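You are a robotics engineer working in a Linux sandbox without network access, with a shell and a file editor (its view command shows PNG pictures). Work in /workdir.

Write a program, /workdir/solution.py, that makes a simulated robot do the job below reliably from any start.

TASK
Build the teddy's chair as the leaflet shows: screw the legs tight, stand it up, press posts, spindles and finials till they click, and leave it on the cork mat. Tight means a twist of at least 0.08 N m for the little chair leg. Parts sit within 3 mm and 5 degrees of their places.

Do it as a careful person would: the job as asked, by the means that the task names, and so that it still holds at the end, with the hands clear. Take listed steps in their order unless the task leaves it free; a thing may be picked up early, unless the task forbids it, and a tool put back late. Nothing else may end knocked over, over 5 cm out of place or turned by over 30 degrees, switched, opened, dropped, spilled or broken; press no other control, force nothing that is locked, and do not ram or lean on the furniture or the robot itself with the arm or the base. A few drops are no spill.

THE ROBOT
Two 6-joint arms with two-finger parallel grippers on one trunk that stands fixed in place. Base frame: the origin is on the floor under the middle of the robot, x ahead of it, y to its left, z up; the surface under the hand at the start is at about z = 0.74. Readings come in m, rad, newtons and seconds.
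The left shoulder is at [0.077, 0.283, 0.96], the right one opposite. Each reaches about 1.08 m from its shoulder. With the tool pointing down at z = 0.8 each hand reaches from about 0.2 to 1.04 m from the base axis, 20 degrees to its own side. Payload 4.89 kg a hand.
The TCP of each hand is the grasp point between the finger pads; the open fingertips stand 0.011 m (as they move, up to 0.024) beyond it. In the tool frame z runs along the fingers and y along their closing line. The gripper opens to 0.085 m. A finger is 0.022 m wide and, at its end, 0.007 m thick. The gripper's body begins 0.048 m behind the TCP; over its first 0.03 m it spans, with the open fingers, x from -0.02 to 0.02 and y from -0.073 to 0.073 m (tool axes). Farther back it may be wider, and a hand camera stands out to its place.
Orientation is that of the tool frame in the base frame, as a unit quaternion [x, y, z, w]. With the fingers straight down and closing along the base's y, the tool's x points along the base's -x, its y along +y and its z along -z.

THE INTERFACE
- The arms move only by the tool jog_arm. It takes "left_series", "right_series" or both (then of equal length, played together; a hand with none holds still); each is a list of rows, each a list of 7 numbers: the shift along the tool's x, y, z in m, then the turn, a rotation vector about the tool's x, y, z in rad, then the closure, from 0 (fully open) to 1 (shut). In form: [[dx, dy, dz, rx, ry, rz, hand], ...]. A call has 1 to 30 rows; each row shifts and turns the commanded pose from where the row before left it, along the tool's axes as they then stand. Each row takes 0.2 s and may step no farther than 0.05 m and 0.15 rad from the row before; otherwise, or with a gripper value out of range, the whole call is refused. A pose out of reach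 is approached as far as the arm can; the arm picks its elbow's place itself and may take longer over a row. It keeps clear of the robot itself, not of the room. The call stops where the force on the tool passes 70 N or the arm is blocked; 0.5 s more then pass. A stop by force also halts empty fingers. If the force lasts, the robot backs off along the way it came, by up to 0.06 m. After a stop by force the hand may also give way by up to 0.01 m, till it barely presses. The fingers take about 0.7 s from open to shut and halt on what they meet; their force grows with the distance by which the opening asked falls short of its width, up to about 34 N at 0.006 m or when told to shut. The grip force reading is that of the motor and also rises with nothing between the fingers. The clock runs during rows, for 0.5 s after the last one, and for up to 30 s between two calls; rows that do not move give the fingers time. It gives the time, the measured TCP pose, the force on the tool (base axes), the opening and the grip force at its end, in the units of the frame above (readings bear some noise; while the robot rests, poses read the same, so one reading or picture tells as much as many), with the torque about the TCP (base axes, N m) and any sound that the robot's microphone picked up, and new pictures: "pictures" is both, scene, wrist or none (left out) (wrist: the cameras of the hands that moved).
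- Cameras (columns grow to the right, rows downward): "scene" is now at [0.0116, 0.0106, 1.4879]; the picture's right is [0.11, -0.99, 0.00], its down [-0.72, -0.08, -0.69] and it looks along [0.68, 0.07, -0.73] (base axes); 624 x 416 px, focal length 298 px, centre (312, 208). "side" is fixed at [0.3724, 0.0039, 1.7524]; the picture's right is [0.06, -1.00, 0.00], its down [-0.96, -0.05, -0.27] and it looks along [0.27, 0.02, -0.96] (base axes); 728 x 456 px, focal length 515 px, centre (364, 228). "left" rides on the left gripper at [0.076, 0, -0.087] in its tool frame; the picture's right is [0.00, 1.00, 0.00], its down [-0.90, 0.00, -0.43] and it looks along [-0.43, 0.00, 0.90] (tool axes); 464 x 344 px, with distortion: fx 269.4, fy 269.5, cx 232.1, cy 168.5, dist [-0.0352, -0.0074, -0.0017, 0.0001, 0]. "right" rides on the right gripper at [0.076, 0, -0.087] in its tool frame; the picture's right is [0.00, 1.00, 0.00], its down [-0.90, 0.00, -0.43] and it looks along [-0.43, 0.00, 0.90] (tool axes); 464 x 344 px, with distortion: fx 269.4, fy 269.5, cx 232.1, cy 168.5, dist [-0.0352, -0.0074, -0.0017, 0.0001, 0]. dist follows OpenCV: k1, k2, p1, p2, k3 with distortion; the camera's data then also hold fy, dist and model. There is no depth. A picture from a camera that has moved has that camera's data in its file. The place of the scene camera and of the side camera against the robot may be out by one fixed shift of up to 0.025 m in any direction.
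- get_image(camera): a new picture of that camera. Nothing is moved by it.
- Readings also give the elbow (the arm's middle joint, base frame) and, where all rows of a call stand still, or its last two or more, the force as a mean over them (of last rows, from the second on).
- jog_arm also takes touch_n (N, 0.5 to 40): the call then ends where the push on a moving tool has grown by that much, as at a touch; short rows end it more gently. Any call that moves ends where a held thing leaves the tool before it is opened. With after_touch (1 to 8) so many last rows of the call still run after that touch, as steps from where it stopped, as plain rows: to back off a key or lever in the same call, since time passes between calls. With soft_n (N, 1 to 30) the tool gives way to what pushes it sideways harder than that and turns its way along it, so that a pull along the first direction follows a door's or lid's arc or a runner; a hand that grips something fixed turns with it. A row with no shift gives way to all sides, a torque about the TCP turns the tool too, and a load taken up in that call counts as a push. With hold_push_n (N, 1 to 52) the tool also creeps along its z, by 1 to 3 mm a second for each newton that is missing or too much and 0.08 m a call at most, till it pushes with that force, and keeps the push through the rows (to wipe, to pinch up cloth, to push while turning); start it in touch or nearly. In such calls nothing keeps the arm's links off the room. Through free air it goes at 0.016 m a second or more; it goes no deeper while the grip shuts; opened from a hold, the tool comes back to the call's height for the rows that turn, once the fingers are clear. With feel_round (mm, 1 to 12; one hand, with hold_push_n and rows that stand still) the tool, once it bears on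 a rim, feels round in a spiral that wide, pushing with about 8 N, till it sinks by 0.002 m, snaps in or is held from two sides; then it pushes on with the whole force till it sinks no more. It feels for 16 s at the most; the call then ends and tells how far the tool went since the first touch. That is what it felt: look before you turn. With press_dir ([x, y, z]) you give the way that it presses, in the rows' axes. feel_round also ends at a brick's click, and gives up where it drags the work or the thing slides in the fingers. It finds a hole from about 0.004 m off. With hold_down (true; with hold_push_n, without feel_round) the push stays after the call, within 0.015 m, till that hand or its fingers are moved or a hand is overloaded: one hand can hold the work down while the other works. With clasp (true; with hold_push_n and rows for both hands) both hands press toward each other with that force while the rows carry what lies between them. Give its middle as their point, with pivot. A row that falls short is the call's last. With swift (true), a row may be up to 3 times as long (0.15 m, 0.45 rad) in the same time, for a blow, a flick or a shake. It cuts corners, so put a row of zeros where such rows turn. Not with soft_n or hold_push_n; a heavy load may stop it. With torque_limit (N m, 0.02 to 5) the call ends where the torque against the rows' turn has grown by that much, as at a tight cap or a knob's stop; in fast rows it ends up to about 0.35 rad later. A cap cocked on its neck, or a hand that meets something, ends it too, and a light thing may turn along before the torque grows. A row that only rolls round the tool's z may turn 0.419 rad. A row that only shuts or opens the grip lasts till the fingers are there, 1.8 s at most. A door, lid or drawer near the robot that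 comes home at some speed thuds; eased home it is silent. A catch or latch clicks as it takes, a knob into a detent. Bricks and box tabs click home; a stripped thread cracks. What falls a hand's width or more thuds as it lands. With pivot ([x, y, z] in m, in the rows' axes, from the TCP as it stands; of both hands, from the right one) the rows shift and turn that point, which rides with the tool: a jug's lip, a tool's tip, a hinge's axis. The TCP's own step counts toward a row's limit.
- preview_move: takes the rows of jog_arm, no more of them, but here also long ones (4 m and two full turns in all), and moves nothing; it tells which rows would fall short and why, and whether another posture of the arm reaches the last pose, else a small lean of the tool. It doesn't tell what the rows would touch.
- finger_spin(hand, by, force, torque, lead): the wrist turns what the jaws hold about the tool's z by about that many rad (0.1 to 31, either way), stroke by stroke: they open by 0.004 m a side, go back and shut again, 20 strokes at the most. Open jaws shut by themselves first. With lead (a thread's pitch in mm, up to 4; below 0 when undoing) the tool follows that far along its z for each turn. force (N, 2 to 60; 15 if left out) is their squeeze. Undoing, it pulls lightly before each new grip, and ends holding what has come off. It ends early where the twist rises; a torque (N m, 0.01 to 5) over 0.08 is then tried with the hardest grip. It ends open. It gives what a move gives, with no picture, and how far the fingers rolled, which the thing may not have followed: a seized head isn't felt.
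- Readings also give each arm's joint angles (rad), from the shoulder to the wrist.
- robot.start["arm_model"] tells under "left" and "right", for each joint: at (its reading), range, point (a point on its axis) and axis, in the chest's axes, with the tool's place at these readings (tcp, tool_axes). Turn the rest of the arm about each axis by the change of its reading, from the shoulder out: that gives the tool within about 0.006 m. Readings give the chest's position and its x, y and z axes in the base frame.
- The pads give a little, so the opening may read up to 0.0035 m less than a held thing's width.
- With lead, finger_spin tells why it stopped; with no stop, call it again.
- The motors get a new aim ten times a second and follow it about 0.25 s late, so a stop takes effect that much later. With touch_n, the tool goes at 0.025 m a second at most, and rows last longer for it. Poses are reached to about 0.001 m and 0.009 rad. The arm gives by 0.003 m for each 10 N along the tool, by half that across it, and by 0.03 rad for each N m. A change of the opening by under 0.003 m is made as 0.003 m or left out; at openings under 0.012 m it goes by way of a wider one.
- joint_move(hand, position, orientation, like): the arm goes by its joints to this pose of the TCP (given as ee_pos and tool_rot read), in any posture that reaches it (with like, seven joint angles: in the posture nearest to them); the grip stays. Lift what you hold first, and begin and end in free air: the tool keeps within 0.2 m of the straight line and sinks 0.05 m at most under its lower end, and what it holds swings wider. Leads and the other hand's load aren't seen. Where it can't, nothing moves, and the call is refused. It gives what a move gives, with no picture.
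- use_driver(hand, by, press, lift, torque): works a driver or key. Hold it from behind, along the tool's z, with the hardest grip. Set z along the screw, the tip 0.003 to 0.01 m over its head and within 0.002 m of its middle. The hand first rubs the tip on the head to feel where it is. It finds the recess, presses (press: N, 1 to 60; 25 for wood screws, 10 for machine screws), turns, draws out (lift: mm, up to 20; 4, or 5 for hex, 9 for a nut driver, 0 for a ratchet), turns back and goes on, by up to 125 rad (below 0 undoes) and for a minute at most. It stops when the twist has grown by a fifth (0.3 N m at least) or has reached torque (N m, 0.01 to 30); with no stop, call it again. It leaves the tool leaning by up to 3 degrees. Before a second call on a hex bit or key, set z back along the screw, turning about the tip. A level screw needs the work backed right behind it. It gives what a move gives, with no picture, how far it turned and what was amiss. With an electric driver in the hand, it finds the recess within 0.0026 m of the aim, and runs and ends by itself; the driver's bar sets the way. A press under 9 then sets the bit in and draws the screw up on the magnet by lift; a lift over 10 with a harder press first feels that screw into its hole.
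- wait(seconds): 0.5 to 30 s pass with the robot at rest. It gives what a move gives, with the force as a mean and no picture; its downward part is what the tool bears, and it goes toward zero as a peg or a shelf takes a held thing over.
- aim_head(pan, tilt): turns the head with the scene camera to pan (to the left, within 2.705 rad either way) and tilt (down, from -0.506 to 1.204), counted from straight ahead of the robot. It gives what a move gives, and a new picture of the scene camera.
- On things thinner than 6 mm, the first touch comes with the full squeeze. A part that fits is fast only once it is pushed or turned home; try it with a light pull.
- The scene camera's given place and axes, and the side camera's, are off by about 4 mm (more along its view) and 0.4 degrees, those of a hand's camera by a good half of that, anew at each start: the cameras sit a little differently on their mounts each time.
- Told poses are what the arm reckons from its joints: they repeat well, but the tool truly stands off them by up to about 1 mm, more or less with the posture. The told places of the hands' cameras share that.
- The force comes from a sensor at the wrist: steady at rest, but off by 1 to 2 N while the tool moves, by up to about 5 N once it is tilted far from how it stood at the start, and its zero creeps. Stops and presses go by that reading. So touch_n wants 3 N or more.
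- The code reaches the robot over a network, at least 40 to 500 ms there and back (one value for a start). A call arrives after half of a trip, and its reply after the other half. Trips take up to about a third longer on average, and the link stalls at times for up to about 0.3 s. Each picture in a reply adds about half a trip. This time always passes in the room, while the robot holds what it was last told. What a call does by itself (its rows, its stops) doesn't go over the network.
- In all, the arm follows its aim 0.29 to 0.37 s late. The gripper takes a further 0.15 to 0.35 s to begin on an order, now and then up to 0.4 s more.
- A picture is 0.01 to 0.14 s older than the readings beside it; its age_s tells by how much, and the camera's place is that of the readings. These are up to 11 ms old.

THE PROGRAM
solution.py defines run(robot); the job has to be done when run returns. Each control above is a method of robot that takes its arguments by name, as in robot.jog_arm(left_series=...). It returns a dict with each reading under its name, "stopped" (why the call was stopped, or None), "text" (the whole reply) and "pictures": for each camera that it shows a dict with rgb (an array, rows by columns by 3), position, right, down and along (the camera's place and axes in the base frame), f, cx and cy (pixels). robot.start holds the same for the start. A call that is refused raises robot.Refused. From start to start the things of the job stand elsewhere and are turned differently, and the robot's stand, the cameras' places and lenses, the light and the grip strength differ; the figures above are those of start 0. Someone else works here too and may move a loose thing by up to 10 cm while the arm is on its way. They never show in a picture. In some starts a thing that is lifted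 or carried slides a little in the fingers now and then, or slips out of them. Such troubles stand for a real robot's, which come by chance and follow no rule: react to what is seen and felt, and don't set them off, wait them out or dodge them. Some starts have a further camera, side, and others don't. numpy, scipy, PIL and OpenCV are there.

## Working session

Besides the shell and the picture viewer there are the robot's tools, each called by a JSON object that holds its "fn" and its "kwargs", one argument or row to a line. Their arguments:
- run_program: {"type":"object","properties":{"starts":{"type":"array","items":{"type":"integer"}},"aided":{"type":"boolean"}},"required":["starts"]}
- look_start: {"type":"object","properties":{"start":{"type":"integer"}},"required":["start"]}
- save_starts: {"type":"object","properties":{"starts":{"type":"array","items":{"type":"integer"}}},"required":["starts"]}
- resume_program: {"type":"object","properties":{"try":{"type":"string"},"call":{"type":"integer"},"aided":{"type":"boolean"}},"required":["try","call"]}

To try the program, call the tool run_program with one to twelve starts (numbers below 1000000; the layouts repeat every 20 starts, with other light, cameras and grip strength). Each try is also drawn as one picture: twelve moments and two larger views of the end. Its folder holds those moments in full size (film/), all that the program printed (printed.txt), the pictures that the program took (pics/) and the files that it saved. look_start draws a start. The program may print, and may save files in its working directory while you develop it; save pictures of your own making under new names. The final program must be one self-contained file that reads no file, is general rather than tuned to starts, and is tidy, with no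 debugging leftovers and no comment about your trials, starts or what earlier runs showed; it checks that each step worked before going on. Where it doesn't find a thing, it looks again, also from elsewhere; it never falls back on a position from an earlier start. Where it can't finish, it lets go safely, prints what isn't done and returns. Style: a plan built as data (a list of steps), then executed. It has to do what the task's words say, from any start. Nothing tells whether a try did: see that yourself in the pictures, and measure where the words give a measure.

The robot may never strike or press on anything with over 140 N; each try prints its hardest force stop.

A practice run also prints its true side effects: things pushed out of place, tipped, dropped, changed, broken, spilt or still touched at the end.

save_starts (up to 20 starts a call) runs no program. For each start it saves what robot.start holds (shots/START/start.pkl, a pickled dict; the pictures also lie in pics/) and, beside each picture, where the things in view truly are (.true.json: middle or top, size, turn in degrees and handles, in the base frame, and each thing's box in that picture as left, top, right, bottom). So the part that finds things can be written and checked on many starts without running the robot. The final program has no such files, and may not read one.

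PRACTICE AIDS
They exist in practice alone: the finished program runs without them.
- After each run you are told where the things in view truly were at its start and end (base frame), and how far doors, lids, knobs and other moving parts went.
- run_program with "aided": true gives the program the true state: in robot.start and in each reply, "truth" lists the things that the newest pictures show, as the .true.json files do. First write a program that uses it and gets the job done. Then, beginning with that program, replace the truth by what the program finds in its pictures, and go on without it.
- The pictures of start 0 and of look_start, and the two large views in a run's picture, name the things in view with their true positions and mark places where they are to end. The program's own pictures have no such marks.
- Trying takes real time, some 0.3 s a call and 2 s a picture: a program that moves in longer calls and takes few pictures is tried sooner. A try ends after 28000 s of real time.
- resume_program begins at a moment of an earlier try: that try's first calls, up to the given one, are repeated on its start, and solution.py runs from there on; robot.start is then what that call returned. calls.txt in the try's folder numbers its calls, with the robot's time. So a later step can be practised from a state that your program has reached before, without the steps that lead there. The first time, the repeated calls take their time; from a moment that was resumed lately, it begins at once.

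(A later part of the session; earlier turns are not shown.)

```bash
cd /workdir && cat dev/p4_bench.py dev/p4z_scan.py
```

```text
# ---------------------------------------------------------------- knowing the table

PARKING_HEIGHT = 1.08


def shows_seat(fit):
    """Whether a fit of the chair is good, both as a whole and along the seat's rim."""
    return min(fit.share, fit.shares[0]) > 0.45 and fit.share + fit.shares[0] > 1.05


class Bench:
    """What is known of the things on the table, and how the hands get about among them."""

    def __init__(self, robot):
        self.body = Body(robot)
        self.left, self.right = Arm(self.body, "left"), Arm(self.body, "right")
        self.arms = {"left": self.left, "right": self.right}
        self.parts = kit()
        self.trays, self.mat, self.seat, self.leaflet = {}, None, None, None
        self.standing, self.place = False, None

    def other(self, arm):
        return self.right if arm is self.left else self.left

    def holder_of(self, part):
        return next((arm for arm in self.arms.values() if arm.load is part), None)

    def frame_of(self, part):
        arm = self.holder_of(part)
        if arm:
            return arm.tool @ arm.held
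        if part.fitted:
            return (self.seat @ OTHER_FACE if self.standing and part.kind is LEG else self.seat) @ part.home
        return part.stray or self.trays[part.tray] @ part.slot

    def parts_on_seat(self):
        return [part for part in self.parts if part.fitted and (part.kind is not LEG or not self.standing)]

    def solids(self, but=()):
        """The parts whose places are known, as shapes with frames."""
        return [(part.kind.shape, self.frame_of(part)) for part in self.parts if not part.lost and part not in but]

    def seat_solid(self):
        return SEAT_FACE if self.standing else SEAT_UNDERSIDE, self.seat

    def floors(self):
        return [(TABLE_TOP, Frame()), (MAT, self.mat), *((TRAY, tray) for tray in self.trays.values())]

    def backdrop(self):
        return [(LEAFLET_STAND, self.leaflet @ LEAFLET_SLANT)]

    def chair_model(self):
        members = self.parts_on_seat()
        return Model([(self.seat_solid()[0], Frame())] + [(part.kind.shape, part.home) for part in members],
                     self.solids([part for part in self.parts if part.fitted]))

    def skyline(self):
        """The height of the highest thing that stands on the table."""
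        return max(self.seat.origin[2], *(part.kind.extent(self.frame_of(part))[1] for part in self.parts
                                          if not part.lost and not self.holder_of(part)))

    def clear_height(self, arm):
        """The height at which the hand, with what it carries, passes over everything."""
        below = [FINGER_REACH]
        if arm.load:
            below += [-arm.load.kind.extent(Frame(axes=axes) @ arm.held)[0] for axes in (arm.tool.axes, pointing_down())]
        return self.skyline() + max(below) + 20 * MM

    def spare_spot(self, arm):
        """A free place on the table, beside this hand's tray."""
        return (self.trays[arm.side] @ Frame(mm(-10, arm.sign * 180, 0))).at_height(TABLE)

    def park(self, arm):
        """Gets a hand out of the way; with a part in it, it stays over the table."""
        if arm.load:
            spot = self.spare_spot(arm).at_height(self.clear_height(arm)).origin
            place, height = arm.within_reach(Frame(spot, pointing_down(arm.bearing(spot)))), 0.0
        else:
            place, height = Frame([0.5, arm.sign * 0.5, PARKING_HEIGHT], pointing_down()), PARKING_HEIGHT
        if not arm.has_chair and not arm.is_at(place):
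            arm.travel(place, max(height, self.clear_height(arm) if self.seat else 0))

    def go(self, arm, target):
        self.park(self.other(arm))
        arm.travel(target, self.clear_height(arm))

    def look_from(self, arm, place):
        self.go(arm, place)
        return arm.look()

    def low_route(self, arm, target, bow):
        """A bowed way to the target on which the hand and its load just pass over everything."""
        kind, solids = arm.load.kind, [*self.floors(), *self.backdrop(), self.seat_solid(), *self.solids([arm.load])]
        load, girth = arm.held(kind.line()), np.median(kind.shape.half) + 18 * MM
        stations = arm.route(target, bow)
        apart = np.abs(np.subtract.outer(*[np.arange(len(stations))] * 2))
        for _ in range(2):
            hands, radii = zip(*(arm.balls(station, arm.opening) for station in stations))
            loads = np.array([station(load) for station in stations]) - UP * (kind.slack - girth)
            heights = [station.origin[2] for station in stations] + lift_needed(
                solids, np.concatenate([hands, loads], axis=1), np.r_[radii[0] + 12 * MM, [girth] * len(load)])
            heights[[0, -1]] = np.maximum(heights[[0, -1]], [arm.tool.origin[2], target.origin[2]])
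            heights = np.max(heights - apart * 38 * MM, axis=1)
            stations = [arm.within_reach(station.at_height(height)) for station, height in zip(stations, heights)]
        return stations

    def carry(self, arm, target):
        """Takes the load there no higher than need be, so that it does not fall far if it slips."""
        self.park(self.other(arm))
        route = min((self.low_route(arm, target, bow) for bow in mm(0, 45, -45, 90)),
                    key=lambda stations: sum(station.origin[2] - TABLE - arm.load.kind.hold for station in stations))
        log("carry", len(route), [int(s.origin[2] / MM) for s in route], round((route[len(route) // 2].origin[0] - (route[0].origin[0] + route[-1].origin[0]) / 2) / MM))
        arm.move(*route, target)

    def survey(self):
        """Finds the mat and the trays roughly, with the head camera."""
        self.park(self.left)
        self.park(self.right)
        for pan, tilt in ((0.0, 0.85), (0.2, 0.7), (-0.2, 1.0)):
            view = View(self.body.do("aim_head", pan=pan, tilt=tilt)["pictures"]["scene"])
            chart = Map(view, np.array([0.7, 0, TABLE + 10 * MM]), np.array([0.3, 0.75]), 4 * MM)
            middle = chart.seen & np.all(np.abs(chart.points[..., :2] - [0.72, 0]) < [0.2, 0.55], axis=-1)
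            blue, green = (tint - np.median(tint[middle]) for tint in tints(chart.rgb))
            mat, share = match_rectangle(chart, (green < -0.14) & (blue < -0.15), MAT_SIZE)
            shares = [share]
            for arm in (self.left, self.right):
                side = arm.sign * (chart.points[..., 1] - mat.origin[1]) > 0
                tray, share = match_rectangle(chart, (blue > 0.35) & (green < blue) & side, TRAY_SIZE)
                self.trays[arm.side] = tray.at_height(TRAY_TOP)
                shares.append(share)
            log("survey", mat, self.trays, np.array(shares))
            if min(shares) > 0.4:
                self.mat = mat.at_height(MAT_TOP)
                self.seat = self.mat.raised(SEAT_THICKNESS)
                behind = Frame(mat.origin + mm(250, 60, 0)).at_height(TABLE)
                self.leaflet = find_level([view], LEAFLET_MODEL, behind, 150 * MM, 24).frame
                return
        raise Trouble("the mat and the trays are not to be seen")

    def find_seat(self, arm):
        """Looks for the seat all about where it was, from one place after another; gives the view."""
        model = self.chair_model()
        for aside in (0, 90, -90):
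            place = self.seat.shifted(mm(0, aside, 0)).at_height(max(self.clear_height(arm), 1.0 + 0.06 * self.standing))
            view = self.look_from(arm, arm.within_reach(Frame(place.origin, pointing_down(arm.bearing(place.origin)))))
            guesses = [find_level([view], model, self.seat.turned("z", yaw), 130 * MM, 46).frame for yaw in (0, 90)]
            fits = [find_level([view], model, guess.turned("z", flip), 6 * MM, 2, FLOATING)
                    for guess in guesses for flip in (0, 180)]
            fit = max(fits, key=lambda found: found.share + found.shares[0] / 2)
            log("find seat", [(round(f.share, 2), round(f.shares[0], 2)) for f in fits], fit.frame, self.seat)
            if shows_seat(fit):
                self.seat = fit.frame.at_height(self.seat.origin[2])
                return view
        raise Trouble("the seat is not to be seen")

    def calibrate(self, side):
        """Finds how a hand camera truly sits, from views of the seat's holes all round."""
        arm = self.arms[side]
        arm.aim_opening(FULL_OPENING)
        views, sights = [self.find_seat(arm)], []
        for yaw, height in ((-70, 190), (-120, 95), (0, 95), (120, 95), (70, 190)):
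            axes = pointing_down(arm.bearing(self.seat.origin) + yaw)
            arm.travel(arm.within_reach(Frame(self.seat.origin + mm(0, 0, height), axes)), 0.0)
            view = arm.look()
            seat = find_level([view], Model.of(SEAT_UNDERSIDE), self.seat, 15 * MM, 2, FLOATING).frame
            for k, hole in enumerate(LEG_HOLES * [1, 1, 0], 1):
                fit = fit_outline([view], Model.of(SEAT_UNDERSIDE, groups=slice(k, k + 1)), seat, SHIFT, (2.5, 1.5))
                if fit.shares[0] > 0.8:
                    sights.append((view, hole, view.project(fit.frame(hole))))
            views.append(view)
        check(len(sights) >= 12, "too few of the seat's holes were seen")

        def unpack(values):
            mount = Frame(CAMERA_PLACE + values[:3], CAMERA_AXES @ Rotation.from_rotvec(values[3:6]).as_matrix())
            return mount, self.seat @ Frame.level([*values[6:8], 0], np.degrees(values[8]))

        def misses(values):
            mount, seat = unpack(values)
            errors = [view.project(seat(hole), view.tool @ mount) - pixel for view, hole, pixel in sights]
            return np.r_[np.ravel(errors), values[:3] * 0.2 / (2 * MM), values[3:6] * 0.2 / 0.005]

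        result = least_squares(misses, np.zeros(9), loss="soft_l1", f_scale=0.3, x_scale=MM)
        log("calib", arm.side, len(sights), result.x[:3] / MM, np.degrees(result.x[3:6]), np.percentile(np.abs(result.fun), [50, 80, 100]))
        check(np.percentile(np.abs(result.fun), 80) < 0.6, "the views of the seat do not agree")
        arm.mount, self.seat = unpack(result.x)
        for view in views:
            view.camera = view.tool @ arm.mount
        fit = find_level(views, Model.of(MAT), self.mat, 60 * MM, 6)
        log("mat", fit, self.seat); truth()
        if fit.share > 0.3:
            self.mat = fit.frame
        self.leaflet = find_level(views, LEAFLET_MODEL, self.leaflet, 45 * MM, 4).frame
        log("leaflet", self.leaflet)

    def find_tray(self, side):
        arm = self.arms[side]
        for aside in (0, 80, -80):
            tray = self.trays[side]
            view = self.look_from(arm, arm.within_reach(Frame(tray(mm(0, aside, 240)), pointing_down(tray.yaw, -15))))
            chart = Map(view, tray.origin, 0.25, 2.5 * MM)
            blue, green = tints(chart.rgb)
            warm = np.percentile(blue[chart.seen], 35)
            tray, _ = match_rectangle(chart, (blue > warm + 0.35) & (green - blue < 0.4), TRAY_SIZE)
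            fit = find_level([view], Model.of(TRAY, self.solids()), tray, 12 * MM, 4)
            log("tray", side, fit)
            if fit.share > 0.5:
                self.trays[side] = fit.frame
                return
        raise Trouble(f"the {side} tray is not to be seen")

    def follow_seat(self, arm, view):
        """Tells whether the view shows the seat about where it was; if not, looks for it."""
        fit = find_level([view], self.chair_model(), self.seat, 10 * MM, 6)
        log("seat", round(fit.share, 2), round(fit.shares[0], 2), fit.frame, self.seat.local(fit.frame.origin) / MM)
        if shows_seat(fit):
            self.seat = fit.frame
        else:
            self.find_seat(arm)
        return shows_seat(fit)


# ---------------------------------------------------------------- spotting a part in pictures

NEUTRAL = 0.2

# Where a part may be: its middle, the way along it, and the evidence for that.
Lead = namedtuple("Lead", "evidence centre lengthwise")


class Scan:
    """A view with the known things struck out, in which to look for a part of one kind.

    The turned parts are paler than what they lie on, and the flat ones redder.
    """

    def __init__(self, view, kind, parts, seat, floors, backdrop):
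        self.view, self.kind, self.seat, self.eye = view, kind, seat, view.camera.origin
        drop = (self.eye[2] - TABLE) / np.maximum(-view.all_rays[..., 2], 0.05)
        self.range = np.percentile(drop[view.clear], 30)
        blur = max(1.0, 0.4 / self.range)
        glow = cv2.GaussianBlur(np.log(view.rgb + 16) @ ([0.5, 0, 0.5] if kind.round else [1.6, 0, -0.6]), (0, 0), blur)
        self.slope = (np.gradient(glow, axis=1) + 1j * np.gradient(glow, axis=0)) * blur
        ground = self.eye + drop[..., None] * view.all_rays
        margin, printed = ([(shape, frame @ Frame(mm(x, 0, 0))) for shape, frame in backdrop] for x in (6, 50))
        self.free = view.clear & in_sight(parts, ground, self.eye, MM) & in_sight(printed, ground, self.eye, 8 * MM)
        struck = np.uint8(~self.free)
        for shape, frame in (seat, *floors, *backdrop, *margin):
            for depth in (0, shape.top - shape.bottom):
                rim = np.rint(view.project(frame(shape.rim - UP * depth))).astype(np.int32)
                cv2.polylines(struck, [rim], True, 1, 3)
        self.struck = struck > 0
        self.near = ground[..., 0] < 1.2
        table = self.free & (np.abs(ground[..., 0] - seat[1].origin[0]) < 0.2) & (np.abs(ground[..., 1]) < 0.62)
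        table &= in_sight([seat, *floors], ground, self.eye, 5 * MM)
        blue, green = (tint - np.median(tint[table if table.any() else view.clear])
                       for tint in tints(cv2.GaussianBlur(view.rgb, (0, 0), 0.8)))
        if kind.round:
            self.wood = (blue > -0.2) & (blue < 0.42) & (np.abs(green) < 0.2)
        else:
            self.wood = (blue < -0.2) & (green < -0.08)

    @staticmethod
    def flank(slope, struck, inward):
        """How much a slope looks like the part's edge, given the way into the part: 0 to 1."""
        rise = np.maximum((slope * np.conj(inward)).real, 0)
        return np.where(struck, NEUTRAL, rise ** 4 / (np.abs(slope) ** 2 + 0.02 ** 2) ** 2)

    @cached_property
    def bars(self):
        """Pairs of rays through places where wood lies between two parallel edges."""
        height, width = self.struck.shape
        side, ball = int(np.hypot(height, width)), self.kind is FINIAL
        ratings = []
        for degrees in range(0, 180, 5):
            onto = cv2.getRotationMatrix2D((width / 2, height / 2), degrees, 1)
            onto[:, 2] += (side - width) / 2, (side - height) / 2
            layers = [self.flank(self.slope, self.struck, way * np.exp(1j * np.radians(degrees))) for way in (1j, -1j)]
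            layers = cv2.warpAffine(np.dstack([*layers, self.wood & self.free]).astype(np.float32), onto, (side, side))
            rating = []
            for scale in self.view.focal[0] / self.range * 1.2 ** np.arange(-2, 4):
                length = int((0.1 if ball else 0.35) * self.kind.length * scale) * 2 + 1
                upper, lower, wood = cv2.split(cv2.blur(layers, (length, 1)))
                half = int(round(self.kind.girth * scale))
                rating.append(np.minimum(np.roll(upper, half, 0), np.roll(lower, -half, 0)) * wood)
            ratings.append(cv2.warpAffine(np.max(rating, axis=0), onto, (width, height), flags=cv2.WARP_INVERSE_MAP | 1))
        rating = (np.mean(ratings, axis=0) if ball else np.max(ratings, axis=0)) * self.near
        bars = []
        while len(bars) < 4 and rating.max() > 0.22:
            row, column = np.unravel_index(np.argmax(rating), rating.shape)
            angle = np.radians(5 * np.argmax([layer[row, column] for layer in ratings]))
            run = np.array([np.cos(angle), np.sin(angle)])
            bars.append(self.view.rays([column, row] + np.outer((0, 10), run)))
            reach = self.view.focal[0] / self.range * np.array([self.kind.length / 2, 2 * self.kind.girth])
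            cv2.ellipse(rating, (int(column), int(row)), (int(reach[0]), int(reach[1])), np.degrees(angle), 0, 360, 0, -1)
        return bars

    def evidence(self, centres, axes, share=1.0):
        """How much the picture speaks for, or against, this share of a part with these middles and axes."""
        view, kind = self.view, self.kind
        rays = unit(centres - self.eye)
        steps = np.linspace(-0.45, 0.45, 12) * kind.length * share
        if kind is FINIAL:
            angles = np.linspace(0, np.pi, len(steps), endpoint=False)[:, None]
            first = unit(np.cross(rays, view.camera.axes[:, 1]))[:, None]
            axes, steps = first * np.cos(angles) + np.cross(rays[:, None], first) * np.sin(angles), 0 * steps
        else:
            axes = axes[:, None]
        points = centres[:, None] + steps[:, None] * axes
        across = np.cross(axes, rays[:, None])
        middle, *flanks = (view.project(points + side * kind.girth * unit(across)) for side in (0, 1, -1))
        sides = [self.flank(view.read(self.slope, flank), view.read(self.struck, flank),
                            np.exp(1j * np.angle((middle - flank) @ [1, 1j]))) for flank in flanks]
        seen = view.read(self.free, middle) * in_sight([self.seat], points, self.eye) * np.linalg.norm(across, axis=-1)
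        count = np.maximum(seen.sum(axis=1), 1e-3)
        left, right, wood = (np.sum(seen * values, axis=1) / count for values in (*sides, view.read(self.wood, middle)))
        return (np.sqrt(left * right) * wood - NEUTRAL) * seen.mean(axis=1)


def follow_bar(scans, source, bar, floors):
    """The likeliest place of a part that one scan shows as this bar."""
    kind, (ray, beside) = source.kind, bar
    heights = np.arange(TABLE + 4 * MM, source.seat[1].origin[2] + 0.1, 3 * MM)
    leans = np.radians([0] if kind is FINIAL else np.arange(-80, 81, 5))
    sideways = unit(beside - (beside @ ray) * ray)
    centres = np.repeat(source.eye + np.outer((heights - source.eye[2]) / min(ray[2], -0.05), ray), len(leans), axis=0)
    axes = np.tile(np.outer(np.cos(leans), sideways) + np.outer(np.sin(leans), ray), (len(heights), 1))

    def best(centres, axes, share):
        ends = centres[:, None] + np.linspace(-0.5, 0.5, 5)[:, None] * share * kind.length * axes[:, None]
        gap = np.min([shape.distance(frame.local(ends)) for shape, frame in floors], axis=(0, 2)) - kind.girth
        evidence = sum(scan.evidence(centres, axes, share) for scan in scans)
        evidence -= np.clip(gap / 0.15, 0, 0.2) + np.maximum(-gap - 8 * MM, 0) / 0.02 + 0.05 * np.abs(axes[:, 2])
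        k = np.argmax(evidence)
        return Lead(evidence[k], centres[k], axes[k])

    lead = best(centres, axes, 0.6)
    for _ in range(2):
        shifts = np.outer(np.linspace(-0.35, 0.35, 29) * kind.length, lead.lengthwise)
        lead = best(lead.centre + shifts, np.tile(lead.lengthwise, (len(shifts), 1)), 1.0)
        steps = grid(1, 1, 1, step=1)
        shifts, turns = np.repeat(steps, len(steps), axis=0), np.tile(steps, (len(steps), 1))
        lead = best(lead.centre + 1.2 * MM * shifts, unit(lead.lengthwise + 0.03 * turns), 1.0)
    if kind is FINIAL:
        return lead._replace(lengthwise=UP)
    beyond = lead.centre + np.outer((-0.8, 0.8), kind.length * lead.lengthwise)
    going_on = sum(scan.evidence(beyond, np.tile(lead.lengthwise, (2, 1)), 0.4) for scan in scans)
    return lead._replace(evidence=lead.evidence - max(*going_on, 0))


def fit_freely(views, kind, frame, blinds):
    """Fits a part that lies about where this frame puts it, trying the attitudes that look alike."""
    model, free = Model.of(kind.shape, blinds), range(5 if kind.round else 6)
    shifts = grid(*(2 * MM + 0.1 * kind.length * kind.lengthwise), step=2 * MM)

    def shifted(guess):
        return search_outline(views, model, [guess], shifts @ guess.axes.T)

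    fits = []
    for found, _ in sorted((shifted(frame @ attitude) for attitude in kind.attitudes), key=lambda pair: -pair[1])[:4]:
        found, _ = shifted(fit_outline(views, model, found, free, (3, 2)).frame)
        fit = fit_outline(views, model, found, free, (3, 2, 1.5, 1.2))
        fits.append((rate_outline(views, model, fit.frame, np.zeros((1, 3)))[0] + fit.share, fit))
    log("freely", [(round(float(r), 2), round(float(f.share), 2)) for r, f in fits])
    return max(fits, key=lambda rated: rated[0])[1]


def varied_views(views, point, count=3):
    """A few of the views that show this point large and from different sides."""
    rays = {view: unit(point - view.camera.origin) for view in views}
    chosen = [min(views, key=lambda view: view.pixel_size(point))]
    while len(chosen) < min(count, len(views)):
        chosen.append(max(views, key=lambda view: min(np.linalg.norm(rays[view] - rays[other]) for other in chosen)
                          / view.pixel_size(point) ** 2))
    return chosen


def sightings(scans, floors, backdrop, blinds):
    """Fits of the part at the few places that the scans speak most for, leaving out what is only printed."""
    kind, fits = scans[0].kind, []
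    leads = sorted((follow_bar(scans, scan, bar, floors) for scan in scans for bar in scan.bars),
                   key=lambda lead: -lead.evidence)
    while leads and leads[0].evidence > 0.05 and len(fits) < 4:
        lead = leads[0]
        leads = [other for other in leads if np.linalg.norm(other.centre - lead.centre) > 25 * MM]
        views = [scan.view for scan in scans if scan.evidence(lead.centre[None], lead.lengthwise[None])[0] > 0.05]
        if views and clearance(backdrop, lead.centre) > kind.girth / 2:
            frame = kind.along(lead.centre, lead.lengthwise)
            fits.append(fit_freely(varied_views(views, lead.centre), kind, frame, blinds))
            log("lead", round(lead.evidence, 2), lead.centre / MM, lead.lengthwise, len(views), round(fits[-1].share, 2))
    return fits
```

```bash
cd /workdir && cat dev/p5_search.py dev/p5z_mover.py
```

```text
# ---------------------------------------------------------------- looking for a part that went astray

COLUMN = UP * np.arange(0, 0.3, 0.025)[:, None]


class Finder(Bench):
    """Looks for lost parts."""

    hunts = 0

    def chair_holder(self):
        return next((arm for arm in self.arms.values() if arm.has_chair), None)

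    def free_arms(self):
        return [arm for arm in self.arms.values() if not arm.load and not arm.has_chair]

    def obstacles(self, near, but=()):
        """What stands about near this point, the other hand included where it has the chair."""
        solids = [self.seat_solid(), *self.solids(but)]
        solids += [(HAND_SHAPE, arm.tool) for arm in self.arms.values() if arm.has_chair]
        return [(shape, frame) for shape, frame in solids if shape.distance(frame.local(near)) < 0.4]

    def lookouts(self, swing):
        """Hands and places from which all of the table within reach is seen, under the seat too."""
        places = []
        for arm in self.free_arms():
            seat, tray = (frame.at_height(TABLE).origin for frame in (self.seat, self.trays[arm.side]))
            aside = mm(0, arm.sign, 0)
            for point, yaw, pitch in ((tray - 30 * aside, 0, -15), (seat + 60 * aside, -80, 5), (seat, -15, 12),
                                      (tray + 200 * aside, 0, -15), (tray + mm(240, 0, 0), 0, 10),
                                      (tray - 140 * aside - mm(90, 0, 0), 0, -15)):
                place = outlook(point, arm.sign * (yaw + swing), pitch, 0.46)
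                place = arm.within_reach(place.at_height(max(place.origin[2], self.clear_height(arm))))
                if arm.reaches(place):
                    places.append((arm, place))
        return places

    def sockets(self, part):
        """The empty slots and holes that the part could have fallen into."""
        twins = [twin for twin in self.parts if twin.kind is part.kind]
        return ([self.trays[twin.tray] @ twin.slot for twin in twins if twin.fitted or twin.stray]
                + [self.seat @ twin.home.raised(3 * MM * (not part.kind.stands)) for twin in twins if not twin.fitted])

    def suspects(self, part):
        """Looks all over the table; gives the frames at which the part may be, the likeliest first."""
        if not self.chair_holder():
            self.find_seat(max(self.free_arms(), key=lambda arm: arm.sign * self.seat.origin[1]))
        views = [self.look_about(arm, place) for arm, place in self.lookouts((0, -40, 40)[self.hunts % 3])]
        self.hunts += 1
        self.leaflet = find_level(views, LEAFLET_MODEL, self.leaflet, 30 * MM, 4).frame
        kind, seat, floors, others = part.kind, self.seat_solid(), self.floors(), self.solids([part])
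        blinds = [seat, *others, *floors[2:]]
        scans = [Scan(view, kind, others, seat, floors[1:], self.backdrop()) for view in views]
        fits = sightings(scans, [seat, *floors], self.backdrop(), blinds)
        for socket in self.sockets(part):
            centre = socket(kind.shape.centre)
            showing = [view for view in views if view.shows(centre) and in_sight(blinds, centre, view.camera.origin, -MM)]
            if showing:
                fits.append(fit_outline(varied_views(showing, centre), Model.of(kind.shape, blinds), socket, range(3)))
        log("suspects", [(round(float(f.share), 2), (f.frame(kind.shape.centre) / MM).round()) for f in fits]); true_part(part, None)
        fits.sort(key=lambda fit: -fit.share)
        return [fit.frame for fit in fits[:4] if fit.share > 0.4]

    def vantages(self, part, frame):
        """A hand and two places, well apart, from which it sees much of the part from nearby."""
        line, lengthwise = frame(part.kind.line()), frame.axes @ part.kind.lengthwise
        centre = line.mean(axis=0)
        obstacles, options = self.obstacles(centre, [part]), []
        solids = obstacles + self.floors() + self.backdrop()
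        nearest = max(0.14, 1.15 * part.kind.length)
        for arm, yaw, pitch in itertools.product(self.free_arms(), range(0, 360, 30), (-15, 5, 25)):
            for distance in nearest * 1.25 ** np.arange(7):
                place = outlook(centre, yaw, pitch, distance)
                if arm.reaches(place) and arm.room(solids, place, FULL_OPENING, self.descent(arm, place)) > 15 * MM:
                    eye = place(CAMERA_PLACE)
                    seen = in_sight(obstacles, line, eye, -MM).mean()
                    merit = seen ** 2 / (distance + 2 * arm.crossing(place.origin))
                    options.append((merit, arm, place, np.cross(unit(eye - centre), lengthwise)))
                    break
        pairs = [(min(a[0], b[0]) * min(np.linalg.norm(np.cross(a[3], b[3])), 0.7), a[1], [a[2], b[2]])
                 for a, b in itertools.combinations(options, 2) if a[1] is b[1]]
        return max(pairs, key=lambda pair: pair[0], default=(0, None, []))[1:]

    def descent(self, arm, place):
        """The shifts through which the hand comes down to this place."""
        top = arm.within_reach(place.at_height(max(place.origin[2], self.clear_height(arm))))
        return np.linspace(0, 1, 2 + int(top.distance_to(place) / 0.025))[:, None] * (top.origin - place.origin)

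    def look_about(self, arm, place):
        arm.aim_opening(FULL_OPENING)
        return self.look_from(arm, place)

    def look_closely(self, part, frame):
        arm, places = self.vantages(part, frame)
        if not places:
            return Fit(frame, 0.0, ())
        views = [self.look_about(arm, place) for place in places]
        fit = fit_freely(views, part.kind, frame, self.obstacles(frame.origin, [part]) + self.floors()[2:])
        log("closely", arm.side, fit); true_part(part, fit.frame)
        printed = clearance(self.backdrop(), fit.frame(part.kind.shape.centre)) < part.kind.girth / 2
        return fit._replace(share=0.0) if printed else fit

    def search(self, part):
        """Gives the frame of a part that has strayed."""
        kind = part.kind
        fits = [] if part.lost else [self.look_closely(part, part.stray)]
        if not fits or fits[0].share < 0.6:
            part.lost = True
            for frame in self.suspects(part):
                fits.append(self.look_closely(part, frame))
                if fits[-1].share > 0.72:
                    break
        fit = max(fits, key=lambda found: found.share, default=None)
        check(fit and fit.share > 0.48, f"the {kind.name} is not to be found")
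        frame = kind.likest(fit.frame, Frame())
        if kind.stands and frame.tilt < (8 if kind.round else 2.5):
            frame = Frame.level(frame(kind.shape.centre) - kind.shape.centre, frame.yaw)
        part.stray, part.lost = frame, False
        return frame


# ---------------------------------------------------------------- carrying the chair

class Mover(Finder):
    """Takes the chair by one of its parts and sets it down elsewhere."""

    def lift_chair(self, arm, height):
        if not arm.has_chair:
            arm.has_chair, arm.held = True, arm.tool.inverse() @ self.seat
        arm.slide(UP * height, 5 * MM)
        log("lifted", arm.reading("force"), arm.reading("ft_torque")); truth()

    def lower_chair(self, arm, place):
        """Lowers the chair, which hangs a little over this place, until it rests."""
        check(arm.lower_to((place @ arm.held.inverse()).origin[2] - 12 * MM, pace=2 * MM), "the chair found no rest")
        log("down", (arm.tool @ arm.held).origin / MM - place.origin / MM); truth()
        self.seat = place

    def carry_chair(self, arm, place, height=30 * MM):
        self.lift_chair(arm, height)
        arm.move(place.raised(height) @ arm.held.inverse(), pace=10 * MM, swing=0.05)
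        self.lower_chair(arm, place)

    def release_chair(self, arm):
        arm.has_chair = False
        arm.grip(arm.opening + 20 * MM)
        arm.back_off(90 * MM)

    def handles(self):
        """Grips on the back posts, in the seat's frame, by which the chair can be lifted until the rail is on."""
        posts = [part for part in self.parts_on_seat() if part.kind is BACK_POST]
        if any(part.kind is RAIL for part in self.parts_on_seat()):
            return []
        return [Frame(post.home(mm(0, 0, 120)), pointing_down(np.degrees(np.arctan2(*post.home.origin[1::-1])) + side))
                for post in posts for side in (90, -90)]

    def take_chair(self, arm, place):
        """Grips the standing chair so that this hand can carry it to the place."""
        grips = [grip for grip in self.handles() if arm.reaches(self.seat @ grip) and arm.reaches(place.raised(30 * MM) @ grip)]
        check(grips, "the chair offers the hand nothing to lift it by")
        grip = max(grips, key=lambda grip: arm.sign * self.seat(grip.origin)[1]
                   - 0.1 * MM * abs(arm.posture(self.seat @ grip).twist))
        arm.aim_opening(BACK_POST.width + 16 * MM)
        view = self.look_from(arm, arm.within_reach((self.seat @ grip).raised(70 * MM)))
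        check(self.follow_seat(arm, view), "the chair has moved")
        arm.move(arm.within_reach((self.seat @ grip).raised(52 * MM)), pace=0.02)
        check(not arm.creep_to(self.seat @ grip, touch=3), "something is in the way of the hand")
        arm.settle(self.seat @ grip)
        check(abs(arm.grip(0) - BACK_POST.width) < 2.5 * MM, "the hand did not get a good hold of the chair")

    def draw_chair_aside(self, points):
        """Moves the chair as far from these points as there is room for, and keeps hold of it."""
        feet = np.concatenate([LEG.line() + leg.home.origin for leg in self.parts[:4]])
        chair = self.seat(np.r_[OTHER_FACE(feet), SEAT_FACE.rim])
        solids = self.floors()[2:] + self.backdrop() + self.solids([p for p in self.parts if p.fitted or p.stray])
        level = points * [1, 1, 0] + self.seat.origin * UP
        shifts = [shift for shift in grid(0.08, 0.2, 0, step=0.01)
                  if np.min(chair[:len(feet), 0]) + shift[0] > self.mat.origin[0] - 0.16
                  and clearance(solids, chair + np.linspace(0.5, 1, 3)[:, None, None] * shift) > 18 * MM]
        shift = max(shifts, key=lambda shift: np.minimum(SEAT_FACE.distance(self.seat.local(level - shift) - UP * MM), 0.08).mean()
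                    + 0.02 * abs(shift[1]) - 0.05 * np.linalg.norm(shift), default=np.zeros(3))
        arm = self.left if shift[1] > 0 else self.right
        log("aside", shift / MM)
        self.take_chair(arm, self.seat.shifted(shift))
        self.carry_chair(arm, self.seat.shifted(shift))

    def border(self, chair, shifts=np.zeros((1, 3))):
        """How far within the mat's edge the feet of the standing chair are, so shifted."""
        feet = self.mat.local(chair(LEG_HOLES) + shifts[:, None])[..., :2]
        return (MAT_SIZE / 2 - np.abs(feet)).min(axis=(1, 2))

    def is_in_place(self):
        return (self.seat.distance_to(self.place) < 30 * MM and self.seat.angle_to(self.place) < 15
                and self.border(self.seat)[0] > min(8 * MM, self.border(self.place)[0] - 4 * MM))

    def put_chair_back(self):
        """Returns the standing chair to its place on the mat, if it is off it and can be lifted."""
        arm = self.chair_holder()
        if not arm:
            if not self.standing or self.is_in_place() or not self.handles():
                return
            arm = max(self.free_arms(), key=lambda arm: arm.sign * self.seat.origin[1])
            self.take_chair(arm, self.place)
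        self.park(self.other(arm))
        self.carry_chair(arm, self.place)
        self.release_chair(arm)
```

```bash
cd /workdir && cat dev/p6_handling.py
```

```text
# ---------------------------------------------------------------- getting a part into a hand

# Grip is the tool's frame in the part's; withdrawal the shift after which the way up is free.
Grasp = namedtuple("Grasp", "cost arm grip opening withdrawal")
PAD = 11 * MM
HOP = UP * 6 * MM


def across(kind, side, way, pitch=0):
    """Tool axes, in the part's frame, for a hand that comes from this side, and the width it meets."""
    ahead = way * kind.lengthwise
    closing = np.cross(-side, ahead)
    width = 2 * (kind.shape.half[0] if kind.round else kind.shape.half @ np.abs(closing))
    return np.c_[ahead, closing, -side] @ turn("y", pitch), width


def sides(kind, first, step):
    return Rotation.from_rotvec(np.radians(np.arange(0, 360, step))[:, None] * kind.lengthwise).apply(first)


def side_holds(kind, way, pitch):
    """Costs and places of the TCP, along the part and along the tool's x and z, for pads that cross it."""
    cos, sin = np.cos(np.radians(pitch)), np.sin(np.radians(abs(pitch)))
    for spot, depth in itertools.product(kind.spots - kind.middle, mm(3, 4, 5.5, 7.5, 10)):
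        tip = (depth - PAD * sin) / cos
        contact = PAD / cos + min(PAD / cos, tip / sin if pitch else 1.0)
        if min(kind.length / 2 - abs(spot) + contact / 2, contact) > 4.5 * MM:
            yield (12 * MM / depth + abs(spot) / 0.1,
                   spot + way * np.sign(pitch) * (PAD / cos - contact / 2), 0.0, tip - FINGER_REACH)


def end_holds(kind, way, pitch):
    """The same for pads that lie along one end of the part."""
    usual = kind.shape.top - kind.hold + FINGER_REACH / 2 if kind.round else 40 * MM
    for inset, aside in itertools.product((*mm(6, 14, 26), usual), mm(0, 7, -7)):
        if 4 * MM < inset < kind.length / 2 + 5 * MM:
            yield (1 + 8 * MM / inset + abs(aside) / (5 * MM),
                   way * np.sign(pitch) * (inset - kind.length / 2), aside, -FINGER_REACH / 2)


def grips_on(kind, frame):
    """Grips on a part that is at this frame, each with a cost and the width to be gripped."""
    top = kind.nearest_side(frame.axes[2] * [1, 1, not kind.round] + 1e-9)
    for side, way, pitch in itertools.product(sides(kind, top, 12 if kind.round else 90), (1, -1), range(-90, 91, 15)):
        axes, width = across(kind, side, way, pitch)
        lean = 180 - Frame(axes=frame.axes @ axes).tilt
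        if lean < 78 and abs(frame.axes[2] @ axes[:, 1]) < 0.75 and (way > 0 or abs(pitch) < 90):
            holds = [*side_holds(kind, way, pitch)] if abs(pitch) < 80 else []
            holds += end_holds(kind, way, pitch) if abs(pitch) > 50 else []
            for cost, along, x, z in holds:
                origin = kind.shape.centre + along * kind.lengthwise + axes @ [x, 0, z]
                cost += lean / 25 + max(0, lean - 48) / 3 + min(abs(pitch), 90 - abs(pitch)) / 45
                yield cost, Frame(origin, axes), width


def can_meet(given, opening, taking, width):
    """Whether two hands can have these grips on a part at once, roughly square to each other."""
    return (-0.35 < taking.axes[:, 2] @ given.axes[:, 2] < 0.55
            and gap_between(given, opening, taking, width + 18 * MM) > 2 * MM)


def usual_taking(kind, given, opening):
    """The usual grip, or one a little off it, that a second hand can take while the first has this one."""
    shifts = mm([0, 0, 0], [0, 0, 4], [0, 0, 9.5]) if kind.round else np.outer((0, 7, -7, 14, -14), mm(1, 0, 0))
    facing = kind.spun("z", np.degrees(np.arctan2(*given.axes[1::-1, 2]))) if kind.round else Frame()
    grips = (facing @ like @ kind.grip.shifted(shift) for shift in shifts for like in kind.likenesses())
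    return next((grip for grip in grips if can_meet(given, opening, grip, kind.width)), None)


def passing_taking(kind, given, opening):
    """A grip across a round part that a second hand can take, and from which it can pass it back."""
    if not kind.round:
        return None
    for spot, side in itertools.product(kind.spots, sides(kind, unit(given.axes[:, 1] * [1, 1, 0]), 90)):
        axes, width = across(kind, side, -1)
        grip = Frame(spot * kind.lengthwise + side * FINGER_REACH / 2, axes)
        if can_meet(given, opening, grip, width) and usual_taking(kind, grip, width):
            return grip
    return None


def taking_grip(kind, given, opening):
    return usual_taking(kind, given, opening) or passing_taking(kind, given, opening)


def passes(kind, grip, width):
    """How many times the part changes hands on the way from this grip to the usual one; 3 if it cannot."""
    if kind.is_usual(grip):
        return 0
    return 1 if usual_taking(kind, grip, width) else 2 if passing_taking(kind, grip, width) else 3


class Handler(Mover):
    """Takes parts up, from their slots or from wherever they have come to lie."""

    def fetch(self, part):
        """Gets the part into a hand in the usual grip, unless it turns out to be in its place."""
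        for _ in range(14):
            arm = self.holder_of(part)
            if arm or part.fitted:
                self.put_chair_back()
            if part.fitted or arm and arm.holds_properly() and self.can_fit(arm, part):
                return
            if (arm and arm.misses < 3 and not arm.holds_properly()
                    and taking_grip(part.kind, arm.held.inverse(), arm.opening)):
                self.hand_over(arm)
            elif arm:
                self.lay_aside(arm)
            elif part.stray:
                self.retrieve(part)
            else:
                self.pick(part)
        raise Trouble(f"the {part.kind.name} does not come to hand")

    def can_fit(self, arm, part):
        over = self.seat(part.home.origin) + UP * (part.kind.hold + part.kind.lead)
        return arm.side == part.tray or arm.spare_reach(over) > 12 * MM

    def grip_for(self, part, frame):
        """The part's usual grip, or the opposite one where the wrist cannot turn that far."""
        if abs(self.arms[part.hand].posture(frame @ part.kind.grip).twist) < ROLL_RANGE:
            return part.kind.grip
        return Frame.level((0, 0, 0), 180) @ part.kind.grip

    def locate(self, part):
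        """Looks at the part from above and gives its frame, or None if it is not there."""
        arm, kind = self.arms[part.hand], part.kind
        guess = self.frame_of(part)
        above = guess @ self.grip_for(part, guess).at_height(max(kind.shape.top + 45 * MM, 110 * MM))
        view = self.look_from(arm, arm.within_reach(above))
        tray = self.trays[part.tray]
        fit = fit_outline([view], Model.of(TRAY, self.solids()), tray)
        log("tray", round(fit.share, 2), (fit.frame(part.slot.origin) - tray(part.slot.origin)) / MM)
        if fit.share > 0.6:
            self.trays[part.tray] = fit.frame
        guess = self.frame_of(part)
        blinds = self.obstacles(guess.origin, [part]) + self.floors()[2:]
        fit = find_level([view], Model.of(kind.shape, blinds), guess, 6 * MM, 0 if kind.round else 6)
        log("part", kind.name, round(fit.share, 2), guess.local(fit.frame.origin) / MM, round(wrap(fit.frame.yaw - guess.yaw), 2))
        if fit.share < 0.45:
            return None
        return guess if kind.round and guess.distance_to(fit.frame) < 1.5 * MM else fit.frame

    def pick(self, part):
        """Takes a part from its slot."""
        arm, kind = self.arms[part.hand], part.kind
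        arm.aim_opening(kind.width + 18 * MM)
        frame = self.locate(part)
        if frame is None:
            tray = self.trays[part.tray]
            self.find_tray(part.tray)
            if tray.distance_to(self.trays[part.tray]) < 4 * MM:
                part.stray, part.lost = self.frame_of(part), True
            return
        grip = self.grip_for(part, frame)
        arm.move(frame @ grip.at_height(max(kind.shape.top, kind.hold) + FINGER_REACH + 8 * MM), pace=0.025)
        check(not arm.lower_to((frame @ grip).origin[2], touch=6, pace=4 * MM), f"something is in the way of the {kind.name}")
        arm.settle(frame @ grip)
        width = arm.grip(0)
        log("grip", width)
        check(abs(width - kind.width) < 2.5 * MM, f"the hand did not get a good hold of the {kind.name}")
        arm.take_hold(part, frame, grip)
        arm.slide(UP * 24 * MM, 6 * MM)

    def let_go(self, arm, part):
        top = part.kind.extent(self.frame_of(part))[1]
        arm.grip(arm.opening + 14 * MM)
        arm.load = None
        arm.slide(UP * max(top + FINGER_REACH + 12 * MM - arm.tool.origin[2], 20 * MM), 20 * MM)

    def retrieve(self, part):
        """Finds a part that has strayed and takes it up as it lies, or else makes room for that."""
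        frame = self.search(part)
        home, line = self.seat @ part.home, frame(part.kind.line())
        if (self.standing and np.abs(home.local(frame.origin) / [1, 1, 2]).max() < 2 * MM
                and part.kind.likest(frame, home).angle_to(home) < 6):
            part.fitted = True
            return
        grasp = self.plan_grasp(part, frame)
        under = self.seat.local(line)
        by_chair = (self.standing and not self.chair_holder() and under[:, 2].mean() < -SEAT_THICKNESS
                    and SEAT_FACE.distance(under * [1, 1, 0]).min() < 60 * MM)
        twins = [twin for twin in self.parts if twin.kind is part.kind and not twin.fitted and not twin.stray]
        if grasp:
            self.take_up(part, frame, grasp)
        elif by_chair and self.handles():
            self.draw_chair_aside(line)
        elif by_chair and twins:
            part.slot, twins[0].slot, part.stray, twins[0].stray = twins[0].slot, part.slot, None, frame
        else:
            self.nudge(part, frame)

    def nudge(self, part, frame):
        """Pushes a part that no hand can take as it lies by one end, along itself and a little aside."""
        kind, line = part.kind, frame(part.kind.line())
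        solids = self.obstacles(line[0], [part]) + self.floors()
        walls = [solid for solid in solids + self.backdrop()
                 if box_corners(*solid)[:, 2].max() > kind.extent(frame)[0] + 3 * MM]
        front, options = min(tray.origin[0] for tray in self.trays.values()) - TRAY_SIZE[0] / 2, []
        for ends, side in itertools.product((line, line[::-1]), (1, -1)):
            ahead = unit((ends[-1] - ends[0]) * [1, 1, 0] + 1e-6 * side)
            aside = side * np.cross(UP, ahead)
            push = 60 * MM * ahead + 24 * MM * aside
            after = ends + 45 * MM * ahead + np.linspace(18 * MM, 0, len(ends))[:, None] * aside
            merit = (sum(min(clearance(walls, point), 30 * MM) for point in after[[0, 2, -1]])
                     + min(after[:, 0].min() - front, 0))
            for arm, way, pitch, roll, offset in itertools.product(self.free_arms(), (1, -1), (0, 25, -25), (0, 20),
                                                                   mm(0, 3, 6)):
                axes = pointing_down(np.degrees(np.arctan2(*way * ahead[1::-1])), pitch) @ turn("x", -roll * side * way)
                tip = ends[0] - 24 * MM * ahead + offset * aside + UP * (PAD * abs(axes[2, 0]) - 2.5 * MM)
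                tool = Frame(tip + UP * 2 * MM * (roll > 0), axes).backed(FINGER_REACH)
                path = np.r_[np.linspace(0, 1, 5)[:, None] * push, self.descent(arm, tool)]
                if arm.reaches(tool) and arm.reaches(tool.shifted(push)) and arm.room(solids, tool, 0.0, path) >= 0:
                    cost = offset + (abs(pitch) + roll) * 0.1 * MM + 0.1 * arm.crossing(tip)
                    options.append((merit - cost, arm, tool, push))
        check(options, f"the {kind.name} lies where no hand gets at it")
        _, arm, tool, push = max(options, key=lambda option: option[0])
        log("nudge", arm.side, tool, push / MM, len(options))
        arm.aim_opening(0.0)
        self.go(arm, tool.raised(45 * MM))
        arm.settle(tool.raised(45 * MM), tolerance=MM)
        if arm.creep_to(tool, touch=3.5, pace=2.5 * MM):
            arm.slide(UP * 2 * MM, 2 * MM)
        arm.slide(push, 4 * MM, touch_n=8)
        arm.slide(UP * 40 * MM - 0.1 * push, 10 * MM)
        part.lost = True
        for each in self.arms.values():
            each.dead_ends = [tool]

    def plan_grasp(self, part, frame):
        """The best way to take the part as it lies; one that the other hand can follow is best."""
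        kind, line = part.kind, frame(part.kind.line())
        centre, lengthwise = line.mean(axis=0), frame.axes @ kind.lengthwise
        floors, obstacles = self.floors(), self.obstacles(centre, [part]) + self.backdrop()
        if centre[2] > self.seat.origin[2]:
            floors.append(obstacles.pop(0))

        @lru_cache
        def withdrawals(direction):
            paths = [np.linspace(0, 1, 9)[:, None] * (distance * np.array(direction) + HOP)
                     for distance in mm(0, 40, -40, 80, -80, 120, -120)]
            sweeps = [line + np.r_[path[1:], path[-1] + COLUMN][:, None] for path in paths]
            return [path for path, sweep in zip(paths, sweeps)
                    if clearance(obstacles, sweep) > 2 * MM and clearance(floors, sweep) > -MM]

        best = None
        for cost, grip, width in sorted(grips_on(kind, frame), key=lambda option: option[0]):
            if best and cost > best.cost:
                break
            tool, opening = frame @ grip, width + 12 * MM
            level = unit(np.cross(tool.axes[:, 1], UP))
            direction = lengthwise if kind is not FINIAL and abs(lengthwise[2]) < 0.9 else level
            for arm in self.free_arms():
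                if not arm.reaches(tool) or arm.room(floors, tool, opening) < 0 or arm.room(obstacles, tool, opening) < 0:
                    continue
                for path in withdrawals(tuple(direction.round(3))):
                    shift = path[-1] - HOP
                    path = np.r_[path, path[-1] + self.descent(arm, tool.shifted(path[-1]))]
                    room = arm.room(obstacles, tool, opening, path)
                    if room > 0 and arm.reaches(tool.shifted(shift)) and arm.room(floors, tool, opening, path) >= 0:
                        count = passes(kind, grip, width)
                        total = (cost + max(0, 12 * MM - room) / (3 * MM) + np.linalg.norm(shift) / 0.03
                                 + arm.crossing(tool.origin) / 0.04 + 3 * count
                                 + 9 * (not self.can_fit(self.other(arm) if count == 1 else arm, part)))
                        if not best or total < best.cost:
                            best = Grasp(total, arm, grip, opening, shift)
                        break
        if best: log("grasp", round(best.cost, 1), best.arm.side, best.grip.origin / MM, best.grip.axes[:, 2], best.withdrawal / MM, best.arm.posture(frame @ best.grip)[:2])
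        return best

    def take_up(self, part, frame, grasp):
        arm, tool = grasp.arm, frame @ grasp.grip
        entry = tool.shifted(grasp.withdrawal + HOP)
        arm.aim_opening(grasp.opening)
        self.go(arm, entry.raised(45 * MM))
        arm.settle(entry.raised(45 * MM), tolerance=MM)
        arm.dead_ends.append(tool)
        if arm.creep_to(entry) or arm.creep_to(tool, touch=3.5, pace=2 * MM):
            log("touched", (arm.tool.origin - tool.origin) / MM)
            check(arm.tool.distance_to(tool) < 5 * MM, f"something is in the way of the {part.kind.name}")
            arm.slide(UP * 1.5 * MM, 2 * MM)
        else:
            arm.settle(tool)
        width = arm.grip(0)
        log("grip", width, (arm.tool.origin - tool.origin) / MM)
        check(4 * MM < width < grasp.opening - 9 * MM, f"the hand did not get a good hold of the {part.kind.name}")
        arm.dead_ends.pop()
        arm.take_hold(part, frame, grasp.grip)
        arm.move(entry, entry.raised(30 * MM), pace=8 * MM)

    def lay_aside(self, arm):
        """Puts what the hand holds down beside its tray, or an upright rod back into its slot."""
        part, kind = arm.load, arm.load.kind
        up = kind.nearest_side(arm.held.local(arm.held.origin - UP))
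        ahead = kind.lengthwise if abs(up @ kind.lengthwise) < 0.5 else np.eye(3)[0]
        resting = Frame(axes=[ahead, np.cross(up, ahead), up])
        resting = resting.shifted(-resting(kind.shape.centre) * [1, 1, 0] - UP * kind.extent(resting)[0])
        spot = self.spare_spot(arm)
        solids, options = self.obstacles(spot.origin, [part]), []
        frames = [spot.turned("z", yaw) @ resting for yaw in (0, 180, 25, -25, 155, -155, 50, -50, 130, -130)]
        if not kind.stands and kind.is_usual(arm.held.inverse()) and arm.side == part.tray:
            frames.insert(0, self.trays[part.tray] @ part.slot)
        for frame in frames:
            tool = frame @ arm.held.inverse()
            if (arm.reaches(tool) and (kind.round or frame.tilt > 45 or arm.reaches(frame @ kind.grip))
                    and arm.room(solids, tool, arm.opening, self.descent(arm, tool)) > 3 * MM):
                options.append((frame, tool))
        check(options, f"there is no room to put the {kind.name} down")
        frame, tool = options[0]
        self.go(arm, tool.raised(55 * MM))
        arm.settle(tool.raised(55 * MM), tolerance=MM)
        touched = arm.lower_to(tool.origin[2] - 8 * MM, pace=2.5 * MM)
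        log("laid", touched, (arm.tool.origin - tool.origin) / MM)
        part.stray = frame
        self.let_go(arm, part)

    def meeting_place(self, giver, given, taking):
        """The part's frame in free air at which both hands, leaning toward each other, reach it."""
        taker, kind = self.other(giver), giver.load.kind
        down, leftward = (unit(given.axes[:, 2] + sign * taking.axes[:, 2]) for sign in (1, -1))
        leftward *= -giver.sign
        upright = Frame(axes=[np.cross(down, leftward), leftward, -down])
        upright = upright.shifted(-upright((given.origin + taking.origin) / 2))
        first, last = self.trays["left"].origin, self.mat.origin * [1, 0, 0] - mm(60, 0, 0)
        for share, yaw in itertools.product(np.linspace(0, 1, 9), (0, 20, -20, 40, -40)):
            frame = Frame.level(first + share * (last - first), yaw).at_height(self.skyline() + 0.11) @ upright
            if (giver.reaches(frame @ given) and taker.reaches(frame @ taking, ROLL_RANGE - 35)
                    and taker.reaches((frame @ taking).backed(0.12))):
                return frame
        raise Trouble(f"the hands cannot meet to pass the {kind.name}")

    def hand_over(self, giver):
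        """The other hand looks at the part in this one and takes it over."""
        part, kind, taker = giver.load, giver.load.kind, self.other(giver)
        given = giver.held.inverse()
        grip = taking_grip(kind, given, giver.opening)
        frame = self.meeting_place(giver, given, grip)
        self.go(giver, frame @ given)
        away = max(-grip.local(kind.line())[:, 2].min(), 0) + FINGER_REACH + 45 * MM
        views = []
        taker.aim_opening(FULL_OPENING)
        for yaw in (-35, 35):
            taker.travel((frame @ grip).backed(away).turned("z", yaw), 0.0)
            views.append(taker.look())
        self.examine(giver, views)
        frame, grip = giver.tool @ giver.held, taking_grip(kind, giver.held.inverse(), giver.opening)
        check(grip, f"the {kind.name} has slid too far to be passed on")
        taker.aim_opening(max(kind.width, 15 * MM) + 18 * MM)
        taker.travel((frame @ grip).backed(away), 0.0)
        taker.move((frame @ grip).backed(away - 25 * MM), pace=0.015)
        taker.settle((frame @ grip).backed(away - 25 * MM))
        check(not taker.creep_to(frame @ grip), f"something is in the way of the {kind.name}")
        taker.settle(frame @ grip)
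        width = taker.grip(0)
        log("taken", width, taker.reading("force"), giver.reading("force"))
        check(4 * MM < width and (abs(width - kind.width) < 3 * MM or not kind.is_usual(grip)),
              f"the hand did not get a good hold of the {kind.name}")
        giver.load = None
        taker.take_hold(part, frame, grip)
        giver.grip(giver.opening + 14 * MM)
        giver.back_off(max(-given.local(kind.line())[:, 2].min(), 0) + 60 * MM)

    def examine(self, arm, views):
        """Finds how the part sits in this hand, from the other hand's views."""
        kind, tool = arm.load.kind, arm.tool
        fingers = [(FINGER, tool @ Frame([0, side * (arm.opening / 2 + 4 * MM), 0])) for side in (1, -1)]
        model = Model.of(kind.shape, fingers)
        pad = tool @ Frame(UP * 16 * MM)
        frames = [pad.turned("y", pitch) @ pad.inverse() @ tool @ arm.held for pitch in range(-12, 13, 3)]
        shifts = grid(*(3 * MM + 18 * MM * kind.lengthwise), step=1.5 * MM) @ frames[4].axes.T
        frame, _ = search_outline(views, model, frames, shifts)
        fit = fit_outline(views, model, frame, range(5 if kind.round else 6), (2.5, 1.5, 1, 1))
        log("examined", round(fit.share, 2), frames[4].local(fit.frame.origin) / MM, frames[4].angle_to(fit.frame)); true_part(arm.load, fit.frame)
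        check(fit.share > 0.4, f"the {kind.name} is not seen well in the hand")
        arm.held = tool.inverse() @ fit.frame
```

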